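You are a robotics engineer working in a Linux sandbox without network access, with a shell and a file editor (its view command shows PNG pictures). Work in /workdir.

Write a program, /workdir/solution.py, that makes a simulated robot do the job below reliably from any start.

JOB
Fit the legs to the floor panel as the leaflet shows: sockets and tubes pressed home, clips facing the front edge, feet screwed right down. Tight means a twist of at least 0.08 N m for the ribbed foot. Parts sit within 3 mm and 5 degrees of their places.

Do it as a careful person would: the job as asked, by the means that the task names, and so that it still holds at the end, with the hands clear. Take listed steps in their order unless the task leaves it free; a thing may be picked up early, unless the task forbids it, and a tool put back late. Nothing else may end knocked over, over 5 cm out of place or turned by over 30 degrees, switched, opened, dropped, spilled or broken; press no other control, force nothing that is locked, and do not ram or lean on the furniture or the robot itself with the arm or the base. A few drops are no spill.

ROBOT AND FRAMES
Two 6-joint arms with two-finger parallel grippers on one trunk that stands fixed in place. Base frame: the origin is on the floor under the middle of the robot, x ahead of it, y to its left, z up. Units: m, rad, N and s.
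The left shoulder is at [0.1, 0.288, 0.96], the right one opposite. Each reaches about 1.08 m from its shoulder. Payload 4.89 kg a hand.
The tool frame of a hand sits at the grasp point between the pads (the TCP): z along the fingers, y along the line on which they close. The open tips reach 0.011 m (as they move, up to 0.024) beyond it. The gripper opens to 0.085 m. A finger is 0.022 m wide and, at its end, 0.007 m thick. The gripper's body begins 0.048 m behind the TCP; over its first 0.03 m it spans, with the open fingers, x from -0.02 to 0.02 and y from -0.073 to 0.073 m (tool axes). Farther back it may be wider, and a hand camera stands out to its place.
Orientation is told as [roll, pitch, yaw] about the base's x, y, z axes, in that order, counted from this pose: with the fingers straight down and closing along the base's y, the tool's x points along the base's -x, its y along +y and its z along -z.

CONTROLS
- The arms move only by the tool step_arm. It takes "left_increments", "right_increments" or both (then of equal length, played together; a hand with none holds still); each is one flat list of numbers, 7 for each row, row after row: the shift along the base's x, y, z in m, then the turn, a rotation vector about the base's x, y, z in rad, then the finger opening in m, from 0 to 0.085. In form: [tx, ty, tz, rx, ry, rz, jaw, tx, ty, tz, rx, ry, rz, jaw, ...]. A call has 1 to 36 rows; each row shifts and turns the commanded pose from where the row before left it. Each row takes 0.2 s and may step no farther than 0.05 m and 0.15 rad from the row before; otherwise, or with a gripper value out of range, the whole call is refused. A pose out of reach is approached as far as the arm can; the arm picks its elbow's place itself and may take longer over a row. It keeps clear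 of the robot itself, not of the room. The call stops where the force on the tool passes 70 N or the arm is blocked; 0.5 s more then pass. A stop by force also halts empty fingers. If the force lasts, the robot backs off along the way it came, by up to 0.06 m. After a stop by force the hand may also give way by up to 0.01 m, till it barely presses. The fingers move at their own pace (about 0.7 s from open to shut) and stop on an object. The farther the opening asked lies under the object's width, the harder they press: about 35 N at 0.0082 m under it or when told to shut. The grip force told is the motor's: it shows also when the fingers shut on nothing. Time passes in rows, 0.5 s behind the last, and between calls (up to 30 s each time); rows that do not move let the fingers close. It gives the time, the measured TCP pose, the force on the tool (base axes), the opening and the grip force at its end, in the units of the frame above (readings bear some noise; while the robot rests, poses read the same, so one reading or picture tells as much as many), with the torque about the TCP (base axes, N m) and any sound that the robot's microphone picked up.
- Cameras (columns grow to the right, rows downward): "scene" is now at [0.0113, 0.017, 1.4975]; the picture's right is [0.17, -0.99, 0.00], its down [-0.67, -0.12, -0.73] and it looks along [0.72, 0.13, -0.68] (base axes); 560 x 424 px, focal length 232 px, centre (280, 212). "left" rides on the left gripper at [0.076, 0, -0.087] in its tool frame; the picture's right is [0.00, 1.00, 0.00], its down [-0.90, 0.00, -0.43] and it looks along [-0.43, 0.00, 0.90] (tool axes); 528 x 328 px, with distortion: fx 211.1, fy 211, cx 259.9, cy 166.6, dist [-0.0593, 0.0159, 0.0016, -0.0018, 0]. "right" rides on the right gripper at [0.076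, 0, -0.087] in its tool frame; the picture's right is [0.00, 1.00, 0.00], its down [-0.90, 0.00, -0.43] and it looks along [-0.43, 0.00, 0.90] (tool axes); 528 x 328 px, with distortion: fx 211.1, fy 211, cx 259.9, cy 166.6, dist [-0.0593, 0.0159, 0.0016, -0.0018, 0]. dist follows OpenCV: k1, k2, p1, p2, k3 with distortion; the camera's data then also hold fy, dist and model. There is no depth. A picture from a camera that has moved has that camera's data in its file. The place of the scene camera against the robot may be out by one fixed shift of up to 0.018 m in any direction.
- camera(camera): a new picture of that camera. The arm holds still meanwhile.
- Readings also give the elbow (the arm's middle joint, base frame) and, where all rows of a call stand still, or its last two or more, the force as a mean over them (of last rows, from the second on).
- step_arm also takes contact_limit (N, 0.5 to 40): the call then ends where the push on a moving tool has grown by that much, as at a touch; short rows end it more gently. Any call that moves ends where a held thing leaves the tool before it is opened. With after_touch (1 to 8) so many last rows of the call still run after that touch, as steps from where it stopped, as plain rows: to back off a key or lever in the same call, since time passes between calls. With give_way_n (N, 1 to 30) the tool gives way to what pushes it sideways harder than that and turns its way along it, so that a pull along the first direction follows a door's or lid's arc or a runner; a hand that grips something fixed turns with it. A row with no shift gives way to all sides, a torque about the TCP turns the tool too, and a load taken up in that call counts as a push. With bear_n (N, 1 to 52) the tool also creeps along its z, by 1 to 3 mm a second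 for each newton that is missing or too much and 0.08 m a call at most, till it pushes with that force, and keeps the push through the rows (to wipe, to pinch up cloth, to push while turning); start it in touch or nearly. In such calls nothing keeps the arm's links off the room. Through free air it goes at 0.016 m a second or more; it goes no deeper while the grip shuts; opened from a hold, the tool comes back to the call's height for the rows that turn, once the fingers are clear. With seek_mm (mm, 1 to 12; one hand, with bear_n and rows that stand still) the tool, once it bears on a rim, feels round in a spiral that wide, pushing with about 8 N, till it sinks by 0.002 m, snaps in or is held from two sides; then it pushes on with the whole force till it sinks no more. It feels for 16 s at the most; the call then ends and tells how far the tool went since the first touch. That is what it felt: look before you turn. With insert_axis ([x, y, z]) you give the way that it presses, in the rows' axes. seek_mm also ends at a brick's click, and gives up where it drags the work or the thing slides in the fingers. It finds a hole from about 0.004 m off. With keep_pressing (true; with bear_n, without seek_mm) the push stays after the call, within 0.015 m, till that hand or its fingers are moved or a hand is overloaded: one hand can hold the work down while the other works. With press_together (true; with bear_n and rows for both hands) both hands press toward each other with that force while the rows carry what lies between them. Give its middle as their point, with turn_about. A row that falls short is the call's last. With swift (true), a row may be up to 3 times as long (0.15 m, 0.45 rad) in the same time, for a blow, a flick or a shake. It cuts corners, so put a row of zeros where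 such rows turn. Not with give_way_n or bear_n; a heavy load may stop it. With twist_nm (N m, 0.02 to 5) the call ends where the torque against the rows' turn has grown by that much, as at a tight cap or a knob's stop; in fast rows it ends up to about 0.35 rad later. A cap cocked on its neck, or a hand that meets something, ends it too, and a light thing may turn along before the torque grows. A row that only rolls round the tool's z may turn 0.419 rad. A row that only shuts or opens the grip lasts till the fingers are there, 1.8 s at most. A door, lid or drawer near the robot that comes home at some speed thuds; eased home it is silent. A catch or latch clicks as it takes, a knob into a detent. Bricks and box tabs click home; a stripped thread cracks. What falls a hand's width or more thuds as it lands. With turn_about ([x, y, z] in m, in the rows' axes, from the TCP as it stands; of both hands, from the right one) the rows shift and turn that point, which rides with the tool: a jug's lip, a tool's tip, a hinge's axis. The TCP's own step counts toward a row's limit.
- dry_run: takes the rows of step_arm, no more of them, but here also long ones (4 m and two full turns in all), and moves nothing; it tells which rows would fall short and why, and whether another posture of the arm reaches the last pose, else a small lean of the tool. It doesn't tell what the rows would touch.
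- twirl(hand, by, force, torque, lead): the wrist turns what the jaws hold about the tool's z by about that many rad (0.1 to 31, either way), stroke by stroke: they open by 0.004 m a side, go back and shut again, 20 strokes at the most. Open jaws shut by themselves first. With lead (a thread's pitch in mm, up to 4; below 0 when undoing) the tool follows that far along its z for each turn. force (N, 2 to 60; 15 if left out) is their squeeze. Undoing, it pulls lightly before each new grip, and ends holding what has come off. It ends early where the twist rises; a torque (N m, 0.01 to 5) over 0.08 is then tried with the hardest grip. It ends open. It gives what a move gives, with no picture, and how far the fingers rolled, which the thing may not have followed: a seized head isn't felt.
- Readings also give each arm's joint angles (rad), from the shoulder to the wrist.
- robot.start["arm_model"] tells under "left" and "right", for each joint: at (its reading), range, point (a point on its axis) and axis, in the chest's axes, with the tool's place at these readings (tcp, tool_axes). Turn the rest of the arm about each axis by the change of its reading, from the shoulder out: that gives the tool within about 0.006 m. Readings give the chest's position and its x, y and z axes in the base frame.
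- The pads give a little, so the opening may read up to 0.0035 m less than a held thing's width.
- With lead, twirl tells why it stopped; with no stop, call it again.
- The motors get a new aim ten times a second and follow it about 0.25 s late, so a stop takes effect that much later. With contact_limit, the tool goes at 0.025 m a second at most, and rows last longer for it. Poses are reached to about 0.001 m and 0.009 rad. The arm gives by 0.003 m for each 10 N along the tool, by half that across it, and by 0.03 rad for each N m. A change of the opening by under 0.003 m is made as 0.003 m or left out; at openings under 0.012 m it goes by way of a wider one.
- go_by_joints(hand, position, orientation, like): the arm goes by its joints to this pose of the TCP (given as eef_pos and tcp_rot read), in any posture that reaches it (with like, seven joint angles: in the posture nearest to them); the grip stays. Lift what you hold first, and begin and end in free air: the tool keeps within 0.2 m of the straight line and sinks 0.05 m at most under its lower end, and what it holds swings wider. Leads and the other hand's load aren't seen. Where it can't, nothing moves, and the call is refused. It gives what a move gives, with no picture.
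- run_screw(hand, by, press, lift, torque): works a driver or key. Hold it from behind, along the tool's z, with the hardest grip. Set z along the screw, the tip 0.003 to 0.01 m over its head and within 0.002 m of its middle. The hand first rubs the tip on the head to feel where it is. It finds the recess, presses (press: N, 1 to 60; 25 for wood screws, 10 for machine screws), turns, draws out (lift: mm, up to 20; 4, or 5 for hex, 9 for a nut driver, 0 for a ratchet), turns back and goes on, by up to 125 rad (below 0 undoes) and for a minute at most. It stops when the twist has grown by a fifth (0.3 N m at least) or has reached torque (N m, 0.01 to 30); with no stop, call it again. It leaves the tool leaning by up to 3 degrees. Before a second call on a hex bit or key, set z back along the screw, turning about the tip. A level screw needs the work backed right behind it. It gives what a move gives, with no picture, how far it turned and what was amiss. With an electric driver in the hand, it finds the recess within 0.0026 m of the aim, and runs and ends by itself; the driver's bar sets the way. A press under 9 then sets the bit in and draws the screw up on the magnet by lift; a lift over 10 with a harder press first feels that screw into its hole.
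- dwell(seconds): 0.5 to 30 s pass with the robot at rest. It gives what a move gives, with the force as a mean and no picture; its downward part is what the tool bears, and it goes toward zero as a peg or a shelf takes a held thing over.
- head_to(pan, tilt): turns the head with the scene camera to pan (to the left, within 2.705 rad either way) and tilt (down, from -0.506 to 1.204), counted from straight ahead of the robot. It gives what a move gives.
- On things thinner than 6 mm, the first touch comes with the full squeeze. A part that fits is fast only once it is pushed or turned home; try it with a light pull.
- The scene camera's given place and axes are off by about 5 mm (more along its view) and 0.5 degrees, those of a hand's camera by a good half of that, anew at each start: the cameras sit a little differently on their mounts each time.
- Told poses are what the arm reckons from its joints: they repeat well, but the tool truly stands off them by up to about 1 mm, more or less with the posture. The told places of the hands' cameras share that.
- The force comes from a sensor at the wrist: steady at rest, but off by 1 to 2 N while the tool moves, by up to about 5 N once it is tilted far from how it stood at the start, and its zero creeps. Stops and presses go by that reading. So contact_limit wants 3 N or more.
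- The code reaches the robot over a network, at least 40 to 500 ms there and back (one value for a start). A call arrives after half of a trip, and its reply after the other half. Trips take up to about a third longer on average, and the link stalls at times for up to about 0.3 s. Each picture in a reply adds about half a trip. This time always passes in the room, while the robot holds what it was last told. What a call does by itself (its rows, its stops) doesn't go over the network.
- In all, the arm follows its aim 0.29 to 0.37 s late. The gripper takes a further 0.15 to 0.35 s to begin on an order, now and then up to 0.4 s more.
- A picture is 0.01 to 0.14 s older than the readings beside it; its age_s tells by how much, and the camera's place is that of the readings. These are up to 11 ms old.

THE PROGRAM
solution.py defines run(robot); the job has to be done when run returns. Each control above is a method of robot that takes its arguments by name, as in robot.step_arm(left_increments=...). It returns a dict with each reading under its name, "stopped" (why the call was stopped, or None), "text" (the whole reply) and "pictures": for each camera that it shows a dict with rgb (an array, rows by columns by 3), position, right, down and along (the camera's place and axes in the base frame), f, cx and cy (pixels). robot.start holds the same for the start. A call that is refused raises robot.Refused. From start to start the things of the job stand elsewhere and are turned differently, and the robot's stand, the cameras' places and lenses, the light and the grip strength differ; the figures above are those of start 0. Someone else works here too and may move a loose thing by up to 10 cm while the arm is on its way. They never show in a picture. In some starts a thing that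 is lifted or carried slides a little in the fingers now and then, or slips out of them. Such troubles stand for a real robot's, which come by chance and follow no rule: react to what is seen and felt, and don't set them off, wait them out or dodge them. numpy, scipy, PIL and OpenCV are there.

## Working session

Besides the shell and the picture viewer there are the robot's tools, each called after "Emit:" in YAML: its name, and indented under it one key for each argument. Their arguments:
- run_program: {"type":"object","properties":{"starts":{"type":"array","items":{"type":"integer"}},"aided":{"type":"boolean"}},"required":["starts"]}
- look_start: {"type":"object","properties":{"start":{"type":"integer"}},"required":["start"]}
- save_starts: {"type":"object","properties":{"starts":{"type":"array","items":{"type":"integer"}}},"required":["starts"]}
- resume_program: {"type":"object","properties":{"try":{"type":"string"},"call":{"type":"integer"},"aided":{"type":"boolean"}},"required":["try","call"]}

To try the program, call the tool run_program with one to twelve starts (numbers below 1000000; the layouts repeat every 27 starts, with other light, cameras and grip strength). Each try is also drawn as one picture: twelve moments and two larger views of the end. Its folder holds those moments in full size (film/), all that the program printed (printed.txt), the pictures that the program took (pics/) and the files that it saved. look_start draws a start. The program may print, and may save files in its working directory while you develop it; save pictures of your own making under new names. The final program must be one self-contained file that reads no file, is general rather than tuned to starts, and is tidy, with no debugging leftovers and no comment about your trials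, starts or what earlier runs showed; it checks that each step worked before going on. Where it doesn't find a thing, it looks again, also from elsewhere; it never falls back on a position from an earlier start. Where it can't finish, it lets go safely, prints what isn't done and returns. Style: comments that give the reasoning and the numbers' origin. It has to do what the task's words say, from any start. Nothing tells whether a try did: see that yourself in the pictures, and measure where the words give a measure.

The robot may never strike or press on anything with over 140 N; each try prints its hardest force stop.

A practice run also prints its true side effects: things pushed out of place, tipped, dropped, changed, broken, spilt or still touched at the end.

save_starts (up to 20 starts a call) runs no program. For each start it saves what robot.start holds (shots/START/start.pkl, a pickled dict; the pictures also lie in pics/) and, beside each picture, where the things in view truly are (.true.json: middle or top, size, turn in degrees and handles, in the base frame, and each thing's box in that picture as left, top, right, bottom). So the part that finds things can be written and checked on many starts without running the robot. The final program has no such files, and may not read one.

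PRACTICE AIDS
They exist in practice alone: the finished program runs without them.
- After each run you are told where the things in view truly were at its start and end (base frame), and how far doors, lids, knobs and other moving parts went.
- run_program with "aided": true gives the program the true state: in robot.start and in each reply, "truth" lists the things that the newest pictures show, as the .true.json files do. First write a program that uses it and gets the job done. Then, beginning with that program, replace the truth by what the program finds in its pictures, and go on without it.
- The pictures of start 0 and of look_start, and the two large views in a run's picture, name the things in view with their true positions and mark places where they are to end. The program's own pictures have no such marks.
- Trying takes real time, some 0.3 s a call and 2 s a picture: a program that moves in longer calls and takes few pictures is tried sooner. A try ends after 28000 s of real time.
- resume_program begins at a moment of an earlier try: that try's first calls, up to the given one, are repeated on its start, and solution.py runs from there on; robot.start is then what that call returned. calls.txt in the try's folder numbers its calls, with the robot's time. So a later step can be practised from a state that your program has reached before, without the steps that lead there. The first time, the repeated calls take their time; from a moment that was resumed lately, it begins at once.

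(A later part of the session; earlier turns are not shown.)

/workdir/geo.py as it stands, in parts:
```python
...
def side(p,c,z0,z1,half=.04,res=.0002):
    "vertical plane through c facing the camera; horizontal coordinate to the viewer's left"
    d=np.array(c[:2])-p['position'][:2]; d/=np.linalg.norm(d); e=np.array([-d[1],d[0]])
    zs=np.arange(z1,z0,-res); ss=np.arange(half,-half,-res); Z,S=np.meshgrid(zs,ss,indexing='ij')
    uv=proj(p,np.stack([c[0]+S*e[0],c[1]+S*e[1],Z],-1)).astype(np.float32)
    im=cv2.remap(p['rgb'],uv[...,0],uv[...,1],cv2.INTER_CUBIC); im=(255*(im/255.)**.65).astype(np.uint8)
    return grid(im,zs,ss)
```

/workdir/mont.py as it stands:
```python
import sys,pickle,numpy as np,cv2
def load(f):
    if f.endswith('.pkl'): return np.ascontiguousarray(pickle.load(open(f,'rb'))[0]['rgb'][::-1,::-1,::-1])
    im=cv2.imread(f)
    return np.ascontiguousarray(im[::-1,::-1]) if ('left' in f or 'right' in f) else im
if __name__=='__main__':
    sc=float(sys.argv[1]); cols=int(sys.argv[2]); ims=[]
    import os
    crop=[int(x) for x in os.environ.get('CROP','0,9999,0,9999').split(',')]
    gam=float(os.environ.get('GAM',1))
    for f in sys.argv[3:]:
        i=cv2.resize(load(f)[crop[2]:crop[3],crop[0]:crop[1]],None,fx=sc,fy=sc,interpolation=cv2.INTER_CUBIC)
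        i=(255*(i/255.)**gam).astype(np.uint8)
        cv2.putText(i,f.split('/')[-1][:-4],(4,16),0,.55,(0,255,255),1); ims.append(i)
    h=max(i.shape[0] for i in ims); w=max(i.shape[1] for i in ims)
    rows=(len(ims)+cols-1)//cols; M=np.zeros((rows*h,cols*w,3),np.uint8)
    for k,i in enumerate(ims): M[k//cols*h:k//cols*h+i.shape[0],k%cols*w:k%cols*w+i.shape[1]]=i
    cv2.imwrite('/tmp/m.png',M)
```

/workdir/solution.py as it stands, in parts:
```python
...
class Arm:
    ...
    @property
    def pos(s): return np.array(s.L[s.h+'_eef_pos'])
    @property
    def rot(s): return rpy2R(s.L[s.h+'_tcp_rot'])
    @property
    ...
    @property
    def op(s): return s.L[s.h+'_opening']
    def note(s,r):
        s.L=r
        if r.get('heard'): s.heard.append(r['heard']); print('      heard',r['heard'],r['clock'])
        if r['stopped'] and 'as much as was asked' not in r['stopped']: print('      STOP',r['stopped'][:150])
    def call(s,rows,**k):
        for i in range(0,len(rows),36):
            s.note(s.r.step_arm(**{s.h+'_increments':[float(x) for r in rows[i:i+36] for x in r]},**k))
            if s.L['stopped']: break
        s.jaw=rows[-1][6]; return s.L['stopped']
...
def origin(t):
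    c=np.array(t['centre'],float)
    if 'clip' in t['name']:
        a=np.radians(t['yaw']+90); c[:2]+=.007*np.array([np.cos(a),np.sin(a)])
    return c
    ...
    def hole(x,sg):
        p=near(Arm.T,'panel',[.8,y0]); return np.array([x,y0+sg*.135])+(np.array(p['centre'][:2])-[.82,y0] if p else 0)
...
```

```bash
mkdir -p /workdir/src && cd /workdir/src && cat > 10_parts.py <<'E'
"""Fit four legs to the floor panel: sockets, then tubes, then two clips, then feet.

All lengths are in metres and all angles in radians.
"""
from collections import namedtuple

import cv2
import numpy as np
from scipy.optimize import least_squares, linear_sum_assignment
from scipy.spatial.transform import Rotation

UP = np.array([0.0, 0.0, 1.0])
DEG = np.pi / 180


class Trouble(Exception):
    """A step did not come out as it should."""


def wrap(angle):
    return (angle + np.pi) % (2 * np.pi) - np.pi


def unit(v):
    return v / np.linalg.norm(v, axis=-1, keepdims=True)


def level(heading):
    """The level unit vector with this heading."""
    return np.array([np.cos(heading), np.sin(heading), 0.0])


def heading_of(v):
    return np.arctan2(v[1], v[0])


def turn(vector):
    return Rotation.from_rotvec(vector).as_matrix()


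def gap_xy(a, b):
    return np.hypot(a[0] - b[0], a[1] - b[1])


# ---------------------------------------------------------------- the kit

# A part's frame has its origin in the middle of its upper rim and z along its axis.
#   steps: (radius, lower z, upper z) of its round sections, the gripped one first
#   bore:  radius of the opening in its upper end
#   pinch: how far under the rim the pads take it
#   stock: height of the rim over the panel's face while it waits on the board
#   home:  that height once it is fitted
#   mouth: height of the opening (or tube end) that its lower end has to find
Kind = namedtuple("Kind", "name steps bore pinch stock home mouth")
SOCKET = Kind("socket", ((0.021, -0.022, 0), (0.029, -0.026, -0.022), (0.00675, -0.037, -0.026)),
              0.017, 0.0085, 0.020, 0.026, 0.0)
TUBE = Kind("tube", ((0.016, -0.105, 0),), 0.013, 0.019, 0.087, 0.109, 0.026)
CLIP = Kind("clip", ((0.0208, -0.018, 0),), 0.017, -0.0035, 0.0, 0.044, 0.109)
FOOT = Kind("foot", ((0.027, -0.012, 0), (0.018, -0.026, -0.012), (0.0115, -0.048, -0.026)),
            0.0, 0.007, 0.032, 0.135, 0.109)
KINDS = (SOCKET, TUBE, CLIP, FOOT)
PLATE = np.array([[0.031, -0.022, -0.018], [0.035, 0.022, 0.010]])  # box on a clip's +x side
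PITCH = 0.004           # the foot's thread: four turns from the first bite to right down
THREAD = 4 * PITCH

# The panel's frame has its origin in the middle of its face, with the front edge toward -x.
PANEL = np.array([[-0.115, -0.182, -0.018], [0.115, 0.182, 0.0]])
HOLES = np.array([[0.07, -0.135, 0], [0.07, 0.135, 0], [-0.07, -0.135, 0], [-0.07, 0.135, 0]])
HOLE_RADIUS = 0.0075
BOARD = np.array([[-0.150, -0.42, -0.030], [0.140, 0.42, -0.018]])  # what the kit lies on


def box_distance(points, box):
    out = np.maximum(box[0] - points, points - box[1])
    return np.linalg.norm(np.maximum(out, 0), axis=-1) + np.minimum(out.max(axis=-1), 0)


def round_distance(points, radius, low, high):
    across = np.hypot(points[..., 0], points[..., 1]) - radius
    along = np.maximum(low - points[..., 2], points[..., 2] - high)
    return (np.hypot(np.maximum(across, 0), np.maximum(along, 0))
            + np.minimum(np.maximum(across, along), 0))


def ring(radius, z, count):
    a = np.arange(count) * 2 * np.pi / count
    return np.stack([radius * np.cos(a), radius * np.sin(a), np.full(count, float(z))], axis=1)


class Body:
    """A rigid thing with an origin and axes (columns) in the base frame."""

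    def __init__(self, origin, axes=None):
        self.origin = np.array(origin, float)
        self.axes = np.eye(3) if axes is None else axes

    def to_base(self, points):
        return self.origin + np.asarray(points) @ self.axes.T

    def to_own(self, points):
        return (np.asarray(points) - self.origin) @ self.axes

    @property
    def heading(self):
        return heading_of(self.axes[:, 0])

    @property
    def tilt(self):
        return np.arccos(np.clip(self.axes[2, 2], -1, 1))


class Part(Body):
    def __init__(self, kind, origin, axes=None):
        super().__init__(origin, axes)
        self.kind = kind

    @property
    def length(self):
        return -self.kind.steps[-1][1]

    @property
    def width(self):
        return 2 * self.kind.steps[0][0]

    @property
    def lower_end(self):
        return self.to_base([0, 0, -self.length])

    @property
    def middle(self):
        return self.to_base([0, 0, -self.length / 2])

    def distance(self, points):
        own = self.to_own(points)
        gaps = [round_distance(own, *step) for step in self.kind.steps]
        if self.kind is CLIP:
            gaps.append(box_distance(own, PLATE))
        return np.min(gaps, axis=0)

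    def skin(self):
        """Points on its surface, in the base frame."""
        points = [ring(radius, z, 12) for radius, low, high in self.kind.steps
                  for z in np.linspace(low, high, 2 + int((high - low) / 0.025))]
        if self.kind is CLIP:
            points.append([[PLATE[1, 0], y, z] for y in (PLATE[0, 1], 0, PLATE[1, 1]) for z in PLATE[:, 2]])
        return self.to_base(np.concatenate(points))
E
cat > 20_arm.py <<'E'


# ---------------------------------------------------------------- the arms

FINGERS_DOWN = np.diag([-1.0, 1.0, -1.0])
PINCH = 0.012       # the pads take a part this far beyond the TCP, half way to the fingertips
REACH_SPARE = 0.013  # keeps the elbow bent by 20 degrees or more, where it still tracks well
ROLL_RANGE = 2.85   # of the last joint's 2.97


class Pose(namedtuple("Pose", "point heading lean")):
    """A hand's pose: where its pinch point is, its heading, and how far its fingers lean forward.

    The lean is about the line on which the jaws close, so the pads always stand upright and a
    leaning hand can hold an upright part. It is what gives the reach for the far places.
    """

    @property
    def axes(self):
        return Rotation.from_euler("xyz", [0, -self.lean, self.heading]).as_matrix() @ FINGERS_DOWN

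    @property
    def tool(self):
        axes = self.axes
        return Body(self.point - PINCH * axes[:, 2], axes)

    def shifted(self, shift):
        return self._replace(point=self.point + shift)

    def at_height(self, z):
        return self.shifted(UP * (z - self.point[2]))

    def toward(self, other, share):
        return Pose(*(a + share * (b - a) for a, b in zip(self, other)))


def tip_reach(jaw):
    """How far the fingertips stand beyond the TCP: they swing back as they open."""
    return np.interp(jaw, [0.032, 0.042, 0.054, 0.085], [0.024, 0.0228, 0.0206, 0.011])


def hand_skin(jaw):
    """Points on the outside of the fingers, the gripper and its camera, in the tool frame."""
    half, tip = jaw / 2, tip_reach(jaw)
    corners = [(0.011, half, tip), (0.011, half + 0.007, tip), (0.011, half + 0.009, tip - 0.012),
               (0.011, half + 0.013, tip - 0.025), (0.011, half + 0.020, tip - 0.037),
               (0.014, half + 0.029, tip - 0.050)]
    corners += [(0.02, y, z) for y in (0, 0.025, 0.05, 0.073) for z in (-0.048, -0.078)]
    points = [(i * x, j * y, z) for x, y, z in corners for i in (-1, 0, 1) for j in (-1, 1)]
    points += [(x, y, z) for x, z in ((0.056, -0.094), (0.076, -0.085), (0.098, -0.074), (0.108, -0.1))
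               for y in (-0.025, 0, 0.025)]
    return np.concatenate([points, ring(0.042, -0.09, 10), ring(0.045, -0.13, 10)])


class Arm:
    def __init__(self, robot, side):
        self.robot, self.side = robot, side
        self.reading = robot.start
        self.jaw = min(self.opening, 0.085)
        self.sounds = []
        self.load = None    # the held part, in the tool frame

        model = robot.start["arm_model"][side]
        point, axis = np.array(model["point"]), np.array(model["axis"])
        self.base = np.array(robot.start["chest position"]) + point[0]
        self.span = sum(np.linalg.norm(np.cross(point[j] - point[i], axis[1])) for i, j in ((1, 3), (3, 4)))
        wrist = point[5] + axis[5] * ((point[6] - point[5]) @ axis[5])
        self.wrist_aside = (wrist - point[0]) @ axis[1]
        self.wrist_ahead = np.linalg.norm(wrist - point[5])
        self.hand_length = np.linalg.norm(model["tcp"] - wrist)

    # ---- readings

    @property
    def opening(self):
        return self.reading[self.side + "_opening"]

    @property
    def force(self):
        return np.array(self.reading[self.side + "_force"])

    @property
    def twist(self):
        return self.reading[self.side + "_moment"][2]

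    @property
    def tool(self):
        axes = Rotation.from_euler("xyz", self.reading[self.side + "_tcp_rot"]).as_matrix() @ FINGERS_DOWN
        return Body(self.reading[self.side + "_eef_pos"], axes)

    @property
    def pose(self):
        tool = self.tool
        _, pitch, yaw = self.reading[self.side + "_tcp_rot"]
        bearing = self.bearing(tool)
        return Pose(tool.to_base([0, 0, PINCH]), bearing + wrap(yaw - bearing), -pitch)

    def held(self, pose=None):
        """The held part in the base frame, now or with the hand at that pose."""
        tool = self.tool if pose is None else pose.tool
        return Part(self.load.kind, tool.to_base(self.load.origin), tool.axes @ self.load.axes)

    def hold(self, part):
        tool = self.tool
        self.load = Part(part.kind, tool.to_own(part.origin), tool.axes.T @ part.axes)

    # ---- reach

    def bearing(self, tool):
        """The heading of the plane in which the arm's two long links swing."""
        wrist = tool.to_base([0, 0, -self.hand_length]) - self.base
        return heading_of(wrist) - np.arcsin(self.wrist_aside / max(np.hypot(*wrist[:2]), 0.2))

    def reaches(self, pose, spare=REACH_SPARE):
        tool = pose.tool
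        bearing = self.bearing(tool)
        ahead = unit(np.cross(tool.axes[:, 2], level(bearing + np.pi / 2)))
        end = tool.to_base([0, 0, -self.hand_length]) - self.wrist_ahead * ahead - self.base
        return (np.hypot(end @ level(bearing), end[2]) < self.span - spare
                and abs(pose.heading - bearing) < ROLL_RANGE)

    def outward(self, point):
        """The heading in which a lean gives the most reach at this point."""
        return heading_of(point - self.base)

    # ---- moves

    def run_rows(self, rows, **options):
        """Play the rows. Returns why they were stopped, or None."""
        for first in range(0, len(rows), 36):
            flat = [float(v) for row in rows[first:first + 36] for v in row]
            self.reading = self.robot.step_arm(**{self.side + "_increments": flat}, **options)
            self.jaw = flat[-1]
            self.sounds += [s for s in str(self.reading.get("heard", "")).replace(",", " ").split()]
            if self.reading["stopped"]:
                return self.reading["stopped"]
        return None

    def rows_through(self, poses, jaw=None, step=0.04, swing=0.13):
        jaw = self.jaw if jaw is None else jaw
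        rows, start, last = [], self.pose, self.tool
        for goal in poses:
            count = int(max(np.linalg.norm(goal.point - start.point) / step,
                            np.hypot(goal.heading - start.heading, goal.lean - start.lean) / swing)) + 1
            for i in range(count):
                tool = start.toward(goal, (i + 1) / count).tool
                rows.append([*(tool.origin - last.origin),
                             *Rotation.from_matrix(tool.axes @ last.axes.T).as_rotvec(), jaw])
                last = tool
            start = goal
        return rows

    def go(self, *poses, jaw=None, step=0.04, within=0.002):
        """Move through free air, and make sure of having arrived."""
        for _ in range(4):
            stop = self.run_rows(self.rows_through(poses, jaw, step))
            if stop:
                raise Trouble("the %s arm was stopped: %s" % (self.side, stop))
            poses = poses[-1:]
            miss = np.linalg.norm(self.pose.point - poses[0].point)
            if miss < within:
                return
        if miss > 0.003:
            raise Trouble("the %s arm fell %.0f mm short" % (self.side, 1000 * miss))

    def feel_to(self, pose, limit=4.0):
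        """Move slowly to the pose, or to the first touch. Returns whether it touched."""
        stop = self.run_rows(self.rows_through([pose], step=0.004), contact_limit=limit)
        if stop and "as much as was asked" not in stop:
            raise Trouble("the %s arm was stopped: %s" % (self.side, stop))
        return bool(stop)

    def set_jaws(self, jaw):
        self.run_rows([[0] * 6 + [jaw]])

    def nudge(self, shift):
        """Shift the commanded pose, then rest for three rows, which gives the force as a mean."""
        self.run_rows([[*shift, 0, 0, 0, self.jaw]] + [[0] * 6 + [self.jaw]] * 3)

    def weigh(self):
        """The force sensor's zero in the present pose."""
        self.nudge(np.zeros(3))
        return self.force

    def bear(self, push, zero):
        """Bring the force on the tool toward a push straight down with no side load.

        The arm gives by 0.3 mm a newton along the tool and half that across it; the fingers add
        about half as much again. Returns the shift that was commanded.
        """
        axes = self.tool.axes
        give = axes @ np.diag([0.0002, 0.0002, 0.00045]) @ axes.T
        shift = give @ (self.force - zero - push * UP)
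        self.nudge(shift)
        return shift
E
cat > 50_job.py <<'E'


# ---------------------------------------------------------------- the job

LEANS = DEG * np.array([0, 6, 10, 14, 18, 22, 26, 30])
CLEAR = 0.012       # kept between the moving hand and anything else


class Leg:
    def __init__(self, hole):
        self.hole = hole
        self.parts = {}
        self.tight = False
        self.front = hole[0] < 0
        self.name = "%s %s" % ("front" if self.front else "rear", "left" if hole[1] > 0 else "right")


class Job:
    def __init__(self, robot):
        self.robot = robot
        self.arms = [Arm(robot, "left"), Arm(robot, "right")]
        self.legs = [Leg(hole) for hole in HOLES]
        self.panel = None
        self.loose = []
        self.pegs = []

    # ---- room to move

    def seat(self, leg, height):
        return self.panel.to_base(leg.hole + UP * height)

    def fitted(self):
        return [part for leg in self.legs for part in leg.parts.values()]

    def clearance(self, points, but=()):
        own = self.panel.to_own(points)
        gaps = [box_distance(own, PANEL).min(), box_distance(own, BOARD).min(), own[:, 2].min() - BOARD[0, 2]]
        gaps += [round_distance(points - peg, 0.0125, -0.03, 0).min() for peg in self.pegs]
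        gaps += [part.distance(points).min() for part in self.loose + self.fitted() if part not in but]
        return min(gaps)

    def route(self, arm, goal, jaw):
        """Up, across and down, at the lowest height at which the hand and its load pass everything."""
        start, skin = arm.pose, hand_skin(max(jaw, arm.opening) if arm.load is None else arm.opening)
        if arm.load is not None:
            skin = np.concatenate([skin, arm.load.skin()])
        if gap_xy(start.point, goal.point) < 0.01 and abs(start.heading - goal.heading) < 0.1:
            return [goal]
        for z in max(start.point[2], goal.point[2]) + np.arange(0, 0.25, 0.01):
            a, b = start.at_height(z), goal.at_height(z)
            way = [self.within_reach(arm, a.toward(b, share)) for share in np.linspace(0, 1, 25)]
            points = np.concatenate([pose.tool.to_base(skin) for pose in way])
            if self.clearance(points) > CLEAR:
                break
        return way[::6] + [goal]

    @staticmethod
    def within_reach(arm, pose):
        """The pose, drawn in toward the arm's base as far as need be."""
        for _ in range(50):
            if arm.reaches(pose, spare=0.006):
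                break
            pose = pose.shifted(-0.004 * level(arm.outward(pose.point)))
        return pose

    def travel(self, arm, goal, jaw=None, within=0.002):
        jaw = arm.jaw if jaw is None else jaw
        self.make_way_for(arm)
        arm.go(*self.route(arm, goal, jaw), jaw=jaw, within=within)

    def park(self, arm):
        """Rest the hand in front of its own shoulder, short of the bench and well above it."""
        rest = Pose(arm.base + [0.46, 0.12 * np.sign(arm.base[1]), 0.08], 0.0, 0.0)
        if np.linalg.norm(arm.pose.point - rest.point) > 0.02:
            arm.go(*([rest] if self.panel is None else self.route(arm, rest, arm.jaw)), within=0.01)

    def make_way_for(self, arm):
        for other in self.arms:
            if other is not arm:
                self.park(other)

    # ---- choosing a grip

    @staticmethod
    def open_for(part):
        return part.width + (0.012 if part.kind is CLIP else 0.02)

    def stances(self, arm, point, lean, rise, jaw, but, headings):
        """A cost for each heading in which the hand can come down on the point; inf where it can't."""
        skin, costs = hand_skin(jaw), []
        for heading in headings:
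            pose = Pose(point, heading, lean)
            if not (arm.reaches(pose) and arm.reaches(pose.shifted(UP * rise), spare=0.007)):
                costs.append(np.inf)
                continue
            points = pose.tool.to_base(skin)
            raised = points[points[:, 2] > point[2] - 0.003]
            room = min(self.clearance(raised, but), self.clearance(points + UP * 0.003, but) + 0.004)
            costs.append(np.inf if room < 0.003 else
                         100 * max(0.0, CLEAR - room) + 0.1 * abs(heading - arm.bearing(pose.tool)))
        return np.array(costs)

    def plan(self, part, leg):
        """The arm and the hand's poses for taking the part and for putting it in its place."""
        kind, jaw = part.kind, self.open_for(part)
        source = part.to_base([0, 0, -kind.pinch])
        target = self.seat(leg, (kind.home + 0.01 * (kind is CLIP) + THREAD * (kind is FOOT)) - kind.pinch)
        over = kind.mouth + part.length + 0.015 - kind.home - THREAD * (kind is FOOT)
        but = [part] + list(leg.parts.values())
        best = (np.inf, None)
        for arm in self.arms:
            for lean in LEANS:
                extra = 4 * lean
                if extra > best[0]:
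                    break
                if kind is CLIP:
                    # The fingers go on the ring's sides, clear of the plate, from either end.
                    askew = np.tile(DEG * np.arange(-30, 31, 10), 5)
                    takes = part.heading + np.repeat(np.pi * np.arange(-2, 3), 7) + askew
                    turns = wrap(self.panel.heading + np.pi - part.heading) + 2 * np.pi * np.arange(-1, 2)
                    take = self.stances(arm, source, lean, 0.05, jaw, [part], takes) + 0.5 * abs(askew)
                    pairs = [(take[i] + self.stances(arm, target, lean, over, jaw, but, [takes[i] + by])[0],
                              takes[i], takes[i] + by) for i in np.flatnonzero(np.isfinite(take)) for by in turns]
                else:
                    takes, puts = (arm.outward(p) + DEG * np.arange(-90, 91, 10) for p in (source, target))
                    take = self.stances(arm, source, lean, 0.05, jaw, [part], takes)
                    put = self.stances(arm, target, lean, over, jaw, but, puts)
                    pairs = [(take.min() + put.min(), takes[take.argmin()], puts[put.argmin()])]
                for cost, a, b in pairs:
                    cost += extra + gap_xy(source, arm.base)
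                    if cost < best[0]:
                        best = (cost, (arm, Pose(source, a, lean), Pose(target, b, lean)))
        if best[1] is None:
            raise Trouble("no arm can take the %s to the %s hole" % (kind.name, leg.name))
        return best[1]

    # ---- taking a part

    def fetch(self, part, leg):
        jaw = self.open_for(part)
        for _ in range(4):
            arm, take, put = self.plan(part, leg)
            self.travel(arm, take.shifted(UP * 0.045), jaw)
            if self.look_at_loose(arm, part) < 0.004:
                break
            if part.tilt > 10 * DEG:
                raise Trouble("the %s is not upright" % part.kind.name)
        take = take._replace(point=part.to_base([0, 0, -part.kind.pinch]))
        arm.go(take.shifted(UP * 0.03), within=0.0005)
        if arm.feel_to(take, limit=6):
            arm.go(take.shifted(UP * 0.045))
            raise Trouble("the fingers met something on the way down to the %s" % part.kind.name)
        arm.set_jaws(0)
        if abs(arm.opening - part.width) > 0.003:
            arm.set_jaws(jaw)
            arm.go(take.shifted(UP * 0.045))
            raise Trouble("the jaws missed the %s" % part.kind.name)
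        arm.hold(part)
        self.loose.remove(part)
        arm.go(arm.pose.shifted(UP * 0.035), step=0.012)
        return arm, put

    def lower_end_at(self, arm, pose, point):
        """That pose, shifted so that the lower end of the held part is at the point."""
        return pose.shifted(point - arm.held(pose).lower_end)

    def bring_over(self, arm, leg, put):
        kind = arm.load.kind
        self.travel(arm, self.within_reach(arm, self.lower_end_at(arm, put, self.seat(leg, kind.mouth + 0.06))))
        self.look_at_held(arm, leg)
        if kind is CLIP:
            put = put._replace(heading=put.heading + wrap(self.panel.heading + np.pi - arm.held(put).heading))
        goal = self.seat(leg, kind.mouth + 0.004)
        arm.go(self.lower_end_at(arm, put, goal), step=0.02)
        for _ in range(3):
            miss = goal - arm.held().lower_end
            if np.hypot(*miss[:2]) < 0.00025:
                break
            arm.nudge(miss)

    def height_of(self, part):
        return part.origin[2] - self.panel.origin[2]

    def let_go(self, arm, jaw):
        arm.set_jaws(jaw)
        arm.load = None

    def press(self, arm, zero):
        """Press straight down, harder and harder, till it snaps. Sockets take 19 N and tubes 15 N."""
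        arm.sounds.clear()
        pushed = np.zeros(3)
        for push in (8, 16, 22, 26, 30, 35):
            pushed += arm.bear(push, zero)
            if "snap" in arm.sounds:
                break
        snapped = "snap" in arm.sounds
        arm.nudge(-pushed)
        return snapped

    def touch_top(self, arm, leg, height, pose):
        """Set the fingertips on the top of the leg. Returns its height and the sensor's zero."""
        jaw = 0.022
        edge = np.array([0.011 * np.sign(pose.lean), 0, tip_reach(jaw)])
        pose = pose.shifted(self.seat(leg, height) - pose.tool.to_base(edge))
        arm.go(arm.pose.at_height(max(arm.pose.point[2], pose.point[2] + 0.012)))
        arm.go(pose.shifted(UP * 0.008), jaw=jaw, within=0.0004)
        zero = arm.weigh()
        if not arm.feel_to(pose.shifted(-UP * 0.008)):
            raise Trouble("the fingertips found nothing on the %s leg" % leg.name)
        return arm.tool.to_base(edge)[2] - self.panel.origin[2], zero

    def fit(self, part, leg):
        kind = part.kind
        arm, put = self.fetch(part, leg)
        self.bring_over(arm, leg, put)
        zero = arm.weigh()
        rest = kind.home + {"clip": 0.0095, "foot": THREAD}.get(kind.name, 0)
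        beyond = 0 if kind is CLIP else 0.004
        arm.sounds.clear()
        arm.feel_to(arm.pose.shifted(UP * (rest - beyond - self.height_of(arm.held()))))
        high = self.height_of(arm.held()) - rest
        log(arm, "touch %.1f mm high" % (1000 * high))
        if kind is SOCKET:
            log(arm, "snapped %s" % self.press(arm, zero))
        leg.parts[kind.name] = Part(kind, self.seat(leg, kind.home), arm.held().axes)
        self.let_go(arm, part.width + 0.012)
        if kind is TUBE:
            height, zero = self.touch_top(arm, leg, kind.home, arm.pose._replace(lean=put.lean))
            log(arm, "top %.1f" % (1000 * (height - kind.home)))
            log(arm, "snapped %s" % self.press(arm, zero))
        if kind is FOOT:
            self.screw_down(arm, leg)
        top = max(p.origin[2] for p in leg.parts.values())
        arm.go(self.within_reach(arm, arm.pose.at_height(top + 0.04)))
        self.look_at_leg(arm, leg)

    def stroke_range(self, arm, point):
        """The least lean that leaves a good stroke, and the headings between which it runs."""
        best = (0, 0, 0)
        for lean in DEG * np.array([0, 10, 15, 20, 25]):
            middle = arm.outward(point)
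            ends = []
            for way in (-0.05, 0.05):
                heading = middle
                while arm.reaches(Pose(point, heading + way, lean)) and (lean == 0 or abs(heading - middle) < 1.2):
                    heading += way
                ends.append(heading)
            if ends[1] - ends[0] > best[2] - best[1]:
                best = (lean, *ends)
            if best[2] - best[1] > 1.9:
                break
        return best

    def screw_down(self, arm, leg):
        lean, last, first = self.stroke_range(arm, self.seat(leg, FOOT.home + THREAD - FOOT.pinch))
        log(arm, "strokes %.2f %.2f %.2f" % (lean, last, first))
        jaw, turned = 2 * FOOT.steps[0][0] + 0.012, 0.0
        while turned < 34 and not leg.tight:
            left = max(0.0, THREAD - PITCH * turned / (2 * np.pi))
            start = Pose(self.seat(leg, FOOT.home + left - FOOT.pinch), first, lean)
            arm.go(start, jaw=jaw, within=0.0003)
            zero = arm.weigh()
            no_twist = arm.twist
            arm.set_jaws(0)
            arm.weigh()
            log(arm, "gripped %s" % (arm.force - zero).round(1))
            arm.bear(6, zero)
            start = arm.pose
            end = Pose(start.point - UP * PITCH * (first - last) / (2 * np.pi), last, start.lean)
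            stop = arm.run_rows(arm.rows_through([end], swing=0.09 if lean else 0.14), twist_nm=0.12)
            turned += start.heading - arm.pose.heading
            log(arm, "turned %.1f %s twist %.2f" % (turned, (arm.force - zero).round(1), arm.twist - no_twist))
            if stop:
                for _ in range(20):
                    if arm.twist - no_twist > 0.25:
                        leg.tight = True
                        break
                    if not arm.reaches(arm.pose._replace(heading=arm.pose.heading - 0.05), spare=0.007):
                        break
                    arm.run_rows([[0, 0, 0, 0, 0, -0.05, 0]])
                    log(arm, "twist %.2f" % (arm.twist - no_twist))
            arm.set_jaws(jaw)
        pose = Pose(arm.pose.point, arm.outward(arm.pose.point), lean)
        height, zero = self.touch_top(arm, leg, FOOT.home, pose)
        log(arm, "top %.1f %s" % (1000 * (height - FOOT.home), arm.sounds))

    def run(self):
        for arm in self.arms:
            self.park(arm)
        self.survey()
        for kind in KINDS:
            before = {"tube": "socket", "clip": "tube", "foot": "tube"}.get(kind.name)
            for leg in self.legs:
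                if kind is CLIP and not leg.front or before and before not in leg.parts:
                    continue
                for _ in range(2):
                    try:
                        part = self.choose(kind, leg)
                        print(kind.name, leg.name)
                        self.fit(part, leg)
                        break
                    except Trouble as trouble:
                        print("TROUBLE", trouble)
                        self.recover()
        self.finish()

    def choose(self, kind, leg):
        parts = [p for p in self.loose if p.kind is kind and p.tilt < 10 * DEG]
        parts = [p for p in parts if self.panel.to_own(p.origin)[1] * leg.hole[1] > 0]
        if not parts:
            raise Trouble("no %s for the %s leg" % (kind.name, leg.name))
        return min(parts, key=lambda p: gap_xy(p.origin, self.seat(leg, 0)))


def run(robot):
    Job(robot).run()
E
cat > 90_debug.py <<'E'


# ================================================================ practice wrapper
import pickle, time
def log(arm, text):
    p = arm.pose
    print('   %6.1f %s %s | %s h%.2f l%.1f F%s o%.4f' % (arm.reading['clock'], arm.side[0], text, p.point.round(4), p.heading, p.lean/DEG, arm.force, arm.opening))
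class Spy:
    def __init__(s, robot):
        s.r = robot; s.start = robot.start; s.Refused = robot.Refused; s.n = 0; s.calls = 0; s.last = robot.start; s.tag = ''; s.truth = robot.start.get('truth'); s.extra = None
    def step_arm(s, **k):
        r = s.r.step_arm(**k); s.calls += 1; s.last = r
        if r.get('heard'): print('      [call %d %.1f heard %r]' % (s.calls, r['clock'], r['heard']))
        if r['stopped'] and 'as much as was asked' not in r['stopped']: print('      [call %d %.1f STOP %s]' % (s.calls, r['clock'], r['stopped'][:200]))
        return r
    def camera(s, camera):
        r = s.r.camera(camera=camera); s.calls += 1; s.n += 1; s.truth = r.get('truth')
        pickle.dump((r['pictures'][camera], dict(truth=s.truth, hand=camera, call=s.calls, extra=s.extra, L={k: v for k, v in s.last.items() if k not in ('pictures', 'truth', 'arm_model')})), open('p%03d_%s.pkl' % (s.n, s.tag), 'wb'))
        return r
    def __getattr__(s, name):
        def f(**k):
            s.calls += 1; return getattr(s.r, name)(**k)
        return f
def run(robot):
    t = time.process_time()
    Job(Spy(robot)).run()
    print('cpu', time.process_time() - t)
E
cat > 95_truth.py <<'E'
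NAMES = {'leg socket': SOCKET, 'leg tube': TUBE, 'plinth clip': CLIP, 'ribbed foot': FOOT}
def from_truth(t):
    kind = NAMES[t['name']]; c = np.array(t['centre'], float); h = np.radians(t['yaw']) - np.pi/2
    R = turn(UP*h) if kind is CLIP else np.eye(3)
    if t['tilt'] > 8: R = turn(np.array([0, np.radians(t['tilt']), 0]))
    if kind is CLIP: o = c - R @ [.007, 0, -.004]
    else: o = c + R @ [0, 0, -kind.steps[-1][1]/2]
    if t['tilt'] <= 8 and kind is not CLIP: o[2] = t['foot_top_z'][1]
    p = Part(kind, o, R); p.t = t; return p
def snap(self, arm, tag):
    self.robot.tag = tag; self.robot.camera(camera=arm.side if arm else 'scene')
    T = self.robot.truth
    P = [from_truth(t) for t in T if t['name'] in NAMES]
    known = self.loose + self.fitted() + [a.held() for a in self.arms if a.load is not None]
    if known:
        for p in P:
            d = min([np.linalg.norm(k.middle - p.middle) for k in known if k.kind is p.kind] or [1])
            if d > .003: print('   CHANGED', tag, self.robot.calls, round(d, 4), {k: v for k, v in p.t.items() if k not in ('box', 'size')})
    for t in T:
        if 'panel' in t['name'] and self.panel is not None and np.linalg.norm(np.array(t['centre'][:2]) - self.panel.origin[:2]) > .0008:
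            print('   PANEL', t['centre'], t['yaw']); self.panel.origin[:2] = t['centre'][:2]
    return P
def survey(self):
    snap(self, None, 'scene')
    t = [t for t in self.robot.truth if 'panel' in t['name']][0]
    self.panel = Body([*t['centre'][:2], .77]); c = self.panel.origin
    found = []
    for arm, sg in zip(self.arms[::-1], (-1, 1)):
        self.make_way_for(arm)
        for y, x, z, h, l, tag in ((.31*sg, -.06, .25, 0, 0, 'survey'), (.31*sg, .0, .2, -.5*sg, 0, 'survey'), (0, -.07, .22, 0, 0, 'cal'), (0, -.05, .2, -1.6*sg+.0, 0, 'cal'), (0, -.05, .2, 1.7*sg, 0, 'cal'),
                              (.135*sg, -.07, .07, 2*sg, 0, 'cal'), (.135*sg, -.07, .07, 0, 25*DEG, 'cal'), (.135*sg, -.07, .07, -2*sg, 0, 'cal')):
            self.travel(arm, self.within_reach(arm, Pose(c + [x, y, z], h, l)), .085)
            keep = self.loose; self.loose = []
            P = snap(self, arm, tag); self.loose = keep
            for p in P:
                if all(np.linalg.norm(p.origin - q.origin) > .01 for q in self.loose): self.loose.append(p)
    self.pegs = [c + [.095, y, .006] for y in (.24, .305, -.24, -.305)]
    for p in self.loose:
        if p.kind is CLIP or p.tilt: print(p.t)
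    print(len(self.loose), 'parts')
def look_at_loose(self, arm, part):
    P = [p for p in snap(self, arm, part.kind.name + '_near') if p.kind is part.kind and all(np.linalg.norm(p.middle - q.middle) > .008 for q in self.loose + self.fitted() if q is not part)]
    if not P:
        P = [p for p in snap(self, None, 'scene') if p.kind is part.kind and all(np.linalg.norm(p.middle - q.middle) > .02 for q in self.loose + self.fitted() if q is not part)]
        if not P: raise Trouble('gone')
    p = min(P, key=lambda p: np.linalg.norm(p.origin - part.origin)); d = np.linalg.norm(p.origin - part.origin) + .03*abs(wrap(p.heading - part.heading))
    part.origin, part.axes = p.origin, p.axes
    log(arm, 'hover'); return d
def look_at_held(self, arm, leg):
    P = [p for p in snap(self, arm, arm.load.kind.name + '_held') if p.kind is arm.load.kind]
    h = arm.held(); p = min(P, key=lambda p: np.linalg.norm(p.origin - h.origin))
    d = p.origin - h.origin
    log(arm, 'held %s tilt %s dyaw %.1f' % ((d*1000).round(1), p.t['tilt'], wrap(p.heading - h.heading)/DEG if p.kind is CLIP else 0))
    if np.linalg.norm(d) > .03 or p.t['tilt'] > 8: raise Trouble('lost')
    if np.linalg.norm(d) > .0015: print('   SLID', d, p.t); arm.hold(p)
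def look_at_leg(self, arm, leg):
    P = snap(self, arm, 'done')
    print('   ->', [(p.kind.name, p.t['centre'], p.t['yaw'], p.t['tilt']) for p in P if gap_xy(p.origin, self.seat(leg, 0)) < .02])
def recover(self):
    for arm in self.arms:
        if arm.load is not None:
            print('   load at trouble', arm.opening); self.let_go(arm, .085)
        if arm.pose.point[2] < .95: arm.go(self.within_reach(arm, arm.pose.at_height(.97)))
    loose = []
    for arm, sg in zip(self.arms[::-1], (-1, 1)):
        self.travel(arm, self.within_reach(arm, Pose(self.panel.origin + [-.1, .25*sg, .28], 0, 0)), .085)
        for p in snap(self, arm, 'lost'):
            if all(np.linalg.norm(p.middle - q.middle) > .018 or q.kind is not p.kind for q in loose + self.fitted()): loose.append(p)
    self.loose = loose
def finish(self):
    for leg in self.legs[2:]:
        arm = self.arms[int(leg.hole[1] < 0)]
        self.travel(arm, Pose(self.seat(leg, .1) + [-.075, 0, 0], 0, 15*DEG), .085); snap(self, arm, 'final')
        self.travel(arm, Pose(self.seat(leg, .175) + [-.02, 0, 0], 0, 0), .085); snap(self, arm, 'final')
    for arm in self.arms: self.park(arm)
    print([(l.name, list(l.parts), l.tight) for l in self.legs])
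for f in (survey, look_at_loose, look_at_held, look_at_leg, recover, finish): setattr(Job, f.__name__, f)
E
cd /workdir && cat src/10_parts.py src/20_arm.py src/50_job.py src/90_debug.py src/95_truth.py > solution.py && python3 -c "import solution"
cat > fake.py <<'E'
# kinematic stand-in, to catch slips in the code before a real run
import pickle,numpy as np,json,sys,os
import solution as S
from scipy.spatial.transform import Rotation
class Fake:
    Refused=RuntimeError
    def __init__(s,n):
        s.start=pickle.load(open('/workdir/shots/%d/start.pkl'%n,'rb')); s.L=dict(s.start)
        s.T=json.load(open('/workdir/shots/%d/pics/000_scene.true.json'%n))['things']; s.start['truth']=s.T
    def camera(s,camera): return dict(truth=s.T,pictures={camera:{}})
    def step_arm(s,**k):
        s.L=dict(s.L)
        for h in('left','right'):
            for r in np.array(k.get(h+'_increments',[])).reshape(-1,7):
                assert np.linalg.norm(r[:3])<=.05 and np.linalg.norm(r[3:6])<=.15,r
                s.L[h+'_eef_pos']=s.L[h+'_eef_pos']+r[:3]; s.L[h+'_tcp_rot']=(Rotation.from_rotvec(r[3:6])*Rotation.from_euler('xyz',s.L[h+'_tcp_rot'])).as_euler('xyz'); s.L[h+'_opening']=r[6]
        return s.L
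if __name__=='__main__':
    os.makedirs('/tmp/fk',exist_ok=True); os.chdir('/tmp/fk')
    for n in map(int,sys.argv[1:]):
        j=S.Job(S.Spy(Fake(n)))
        for a in j.arms: j.park(a)
        j.survey()
        for kind in S.KINDS:
            for leg in j.legs:
                if kind is S.CLIP and not leg.front: continue
                try:
                    p=j.choose(kind,leg); a,t,u=j.plan(p,leg)
                except S.Trouble as e: print('TROUBLE',e); continue
                print(n,kind.name,leg.name,a.side,'lean %.0f take %.2f put %.2f'%(t.lean/S.DEG,t.heading,u.heading), np.round(j.stroke_range(a,u.point),2) if kind is S.FOOT else '')
                j.loose.remove(p); leg.parts[kind.name]=S.Part(kind,j.seat(leg,kind.home))
E
time python3 fake.py 2 9
```

```text
{'name': 'plinth clip', 'centre': [0.896, 0.57, 0.766], 'size': [0.044, 0.056, 0.028], 'yaw': -46.0, 'tilt': 0, 'foot_top_z': [0.752, 0.78], 'box': [199, 176, 212, 185]}
{'name': 'plinth clip', 'centre': [0.914, -0.194, 0.766], 'size': [0.044, 0.056, 0.028], 'yaw': 84.0, 'tilt': 0, 'foot_top_z': [0.752, 0.78], 'box': [380, 196, 394, 210]}
14 parts
2 socket rear right left lean 6 take -0.48 put -0.26 
2 socket rear left left lean 0 take 0.19 put 0.04 
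2 socket front right right lean 0 take 0.16 put 0.41 
2 socket front left left lean 0 take 0.33 put 0.01 
2 tube rear right right lean 14 take 0.91 put 0.33 
2 tube rear left left lean 0 take 0.69 put 0.04 
2 tube front right right lean 6 take 0.15 put 0.41 
2 tube front left left lean 0 take 0.24 put 0.01 
2 clip front right right lean 0 take -0.10 put 3.14 
2 clip front left left lean 0 take 0.77 put 0.00 
2 foot rear right left lean 6 take -0.42 put -0.26 [ 0.26 -1.58  0.72]
2 foot rear left left lean 0 take 0.19 put 0.04 [ 0.   -2.79  2.86]
2 foot front right right lean 0 take 0.12 put 0.41 [ 0.   -2.42  3.23]
2 foot front left left lean 0 take 0.31 put 0.01 [ 0.   -2.82  2.83]Traceback (most recent call last):
  File "/workdir/fake.py", line 23, in <module>
    j.survey()
    ~~~~~~~~^^
  File "/workdir/solution.py", line 709, in survey
    t = [t for t in self.robot.truth if 'panel' in t['name']][0]
        ~~~~~~~~~~~~~~~~~~~~~~~~~~~~~~~~~~~~~~~~~~~~~~~~~~~~~^^^
IndexError: list index out of range

real	0m6.430s
user	0m6.565s
sys	0m0.056s
```

Emit:
run_program:
  starts: [2]
  aided: true

```text
start 2: the program crashed; ended at 5 s after 3 calls; force stops 0; side effects: none; picture: runs/018_start2/film.png
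truly, at the start (base frame, m): plinth clip middle [0.896, 0.57, 0.766], turned -46.0 degrees; plinth clip middle [0.914, -0.194, 0.766], turned 84.0 degrees; leg socket middle [0.727, 0.432, 0.771], turned -90.0 degrees; leg tube middle [0.915, 0.41, 0.804], turned -90.0 degrees; ribbed foot middle [0.82, 0.432, 0.778], turned -90.0 degrees; leg socket middle [0.727, 0.527, 0.771], turned -90.0 degrees; leg tube middle [0.915, 0.475, 0.804], turned -90.0 degrees; ribbed foot middle [0.82, 0.527, 0.778], turned -90.0 degrees; leg socket middle [0.727, -0.092, 0.771], turned -90.0 degrees; leg tube middle [0.915, -0.07, 0.804], turned -90.0 degrees; ribbed foot middle [0.82, -0.092, 0.778], turned -90.0 degrees; leg socket middle [0.727, -0.187, 0.771], turned -90.0 degrees; leg tube middle [0.915, -0.135, 0.804], turned -90.0 degrees; ribbed foot middle [0.82, -0.187, 0.778], turned -90.0 degrees; unit floor panel middle [0.82, 0.17, 0.761], turned -90.0 degrees; leg kit board middle [0.815, 0.17, 0.758], turned -90.0 degrees
truly, at the end (base frame, m): plinth clip middle [0.896, 0.57, 0.766], turned -46.0 degrees; plinth clip middle [0.914, -0.194, 0.766], turned 84.0 degrees; leg socket middle [0.727, 0.432, 0.771], turned -90.0 degrees; leg tube middle [0.915, 0.41, 0.804], turned -90.0 degrees; ribbed foot middle [0.82, 0.432, 0.778], turned -90.0 degrees; leg socket middle [0.727, 0.527, 0.771], turned -90.0 degrees; leg tube middle [0.915, 0.475, 0.804], turned -90.0 degrees; ribbed foot middle [0.82, 0.527, 0.778], turned -90.0 degrees; leg socket middle [0.727, -0.092, 0.771], turned -90.0 degrees; leg tube middle [0.915, -0.07, 0.804], turned -90.0 degrees; ribbed foot middle [0.82, -0.092, 0.778], turned -90.0 degrees; leg socket middle [0.727, -0.187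, 0.771], turned -90.0 degrees; leg tube middle [0.915, -0.135, 0.804], turned -90.0 degrees; ribbed foot middle [0.82, -0.187, 0.778], turned -90.0 degrees
Traceback (most recent call last):
  File "solution.py", line 683, in run
    Job(Spy(robot)).run()
    ~~~~~~~~~~~~~~~~~~~^^
  File "solution.py", line 631, in run
    self.survey()
    ~~~~~~~~~~~^^
  File "solution.py", line 709, in survey
    t = [t for t in self.robot.truth if 'panel' in t['name']][0]
        ~~~~~~~~~~~~~~~~~~~~~~~~~~~~~~~~~~~~~~~~~~~~~~~~~~~~~^^^
IndexError: list index out of range
```

```bash
cd /workdir && ls runs/018_start2/pics; python3 mont.py 1.5 1 runs/018_start2/pics/*scene*.png
```

```text
000_left.json
000_left.png
000_right.json
000_right.png
000_scene.json
000_scene.png
003_scene.json
003_scene.png
```

View /tmp/m.png

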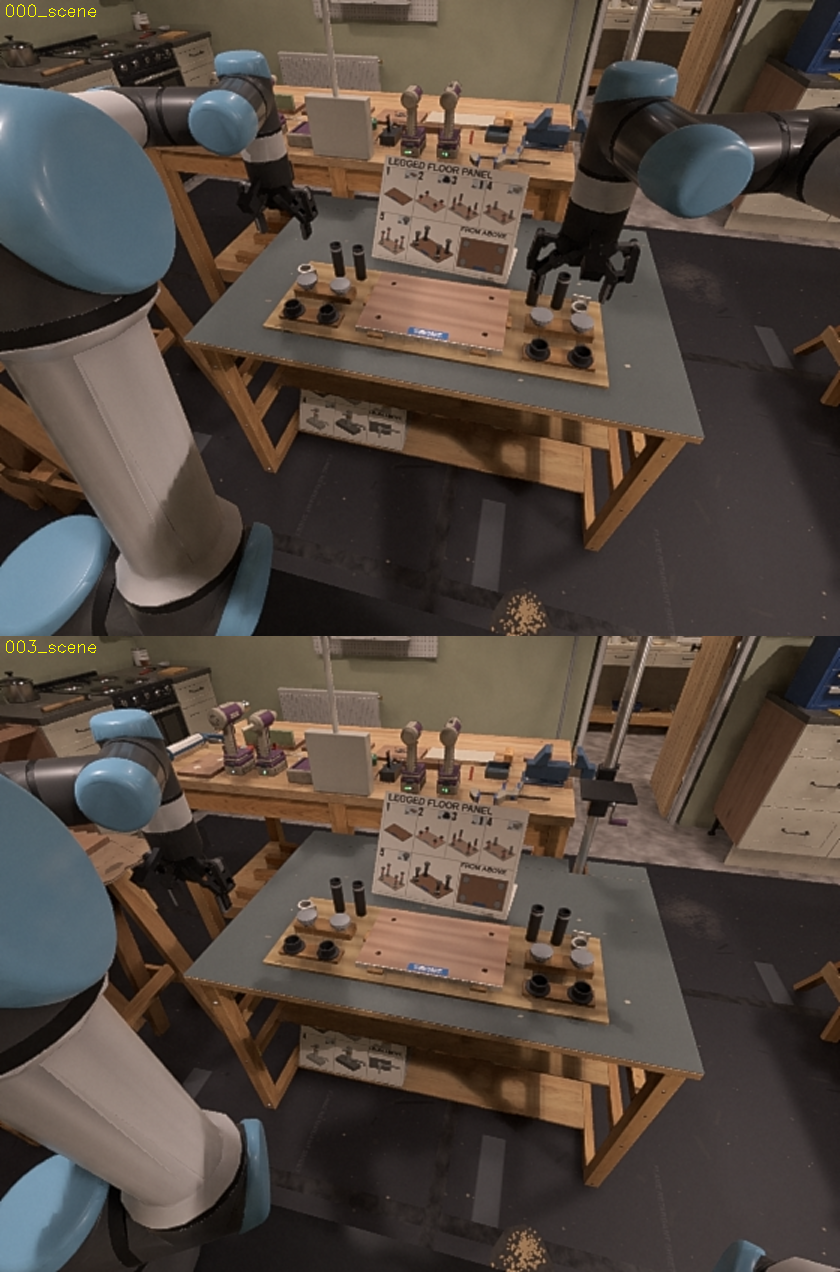

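```bash
cd /workdir && python3 - <<'E'
import re
s=open('src/95_truth.py').read()
s=s.replace("""    t = [t for t in self.robot.truth if 'panel' in t['name']][0]
    self.panel = Body([*t['centre'][:2], .77]); c""","""    y0 = max(t['centre'][1] for t in self.robot.truth if 'socket' in t['name']) - .357
    self.panel = Body([.82, y0, .77]); c""")
open('src/95_truth.py','w').write(s)
E
cat > mk_aided.sh <<'E'
cd /workdir && cat src/10_parts.py src/20_arm.py src/50_job.py src/90_debug.py src/95_truth.py > solution.py && python3 -c "import solution"
E
sh mk_aided.sh; python3 fake.py 9
```

```text
{'name': 'plinth clip', 'centre': [0.913, 0.598, 0.766], 'size': [0.044, 0.056, 0.028], 'yaw': -90.0, 'tilt': 0, 'foot_top_z': [0.752, 0.78], 'box': [212, 172, 225, 182]}
{'name': 'plinth clip', 'centre': [0.913, -0.158, 0.766], 'size': [0.044, 0.056, 0.028], 'yaw': -90.0, 'tilt': 0, 'foot_top_z': [0.752, 0.78], 'box': [377, 198, 389, 211]}
14 parts
9 socket rear right left lean 0 take -0.43 put -0.21 
9 socket rear left left lean 0 take 0.27 put 0.10 
9 socket front right right lean 0 take 0.23 put 0.46 
9 socket front left left lean 0 take 0.41 put 0.08 
9 tube rear right left lean 14 take -0.48 put -0.21 
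9 tube rear left left lean 0 take 0.57 put 0.10 
9 tube front right right lean 6 take 0.20 put 0.46 
9 tube front left left lean 0 take 0.30 put 0.08 
9 clip front right right lean 0 take 0.00 put 0.00 
9 clip front left left lean 0 take 0.00 put 0.00 
9 foot rear right left lean 6 take -0.37 put -0.21 [ 0.17 -1.58  0.82]
9 foot rear left left lean 0 take 0.26 put 0.10 [ 0.   -2.73  2.92]
9 foot front right right lean 0 take 0.18 put 0.46 [ 0.   -2.37  3.28]
9 foot front left left lean 0 take 0.38 put 0.08 [ 0.   -2.74  2.91]
```

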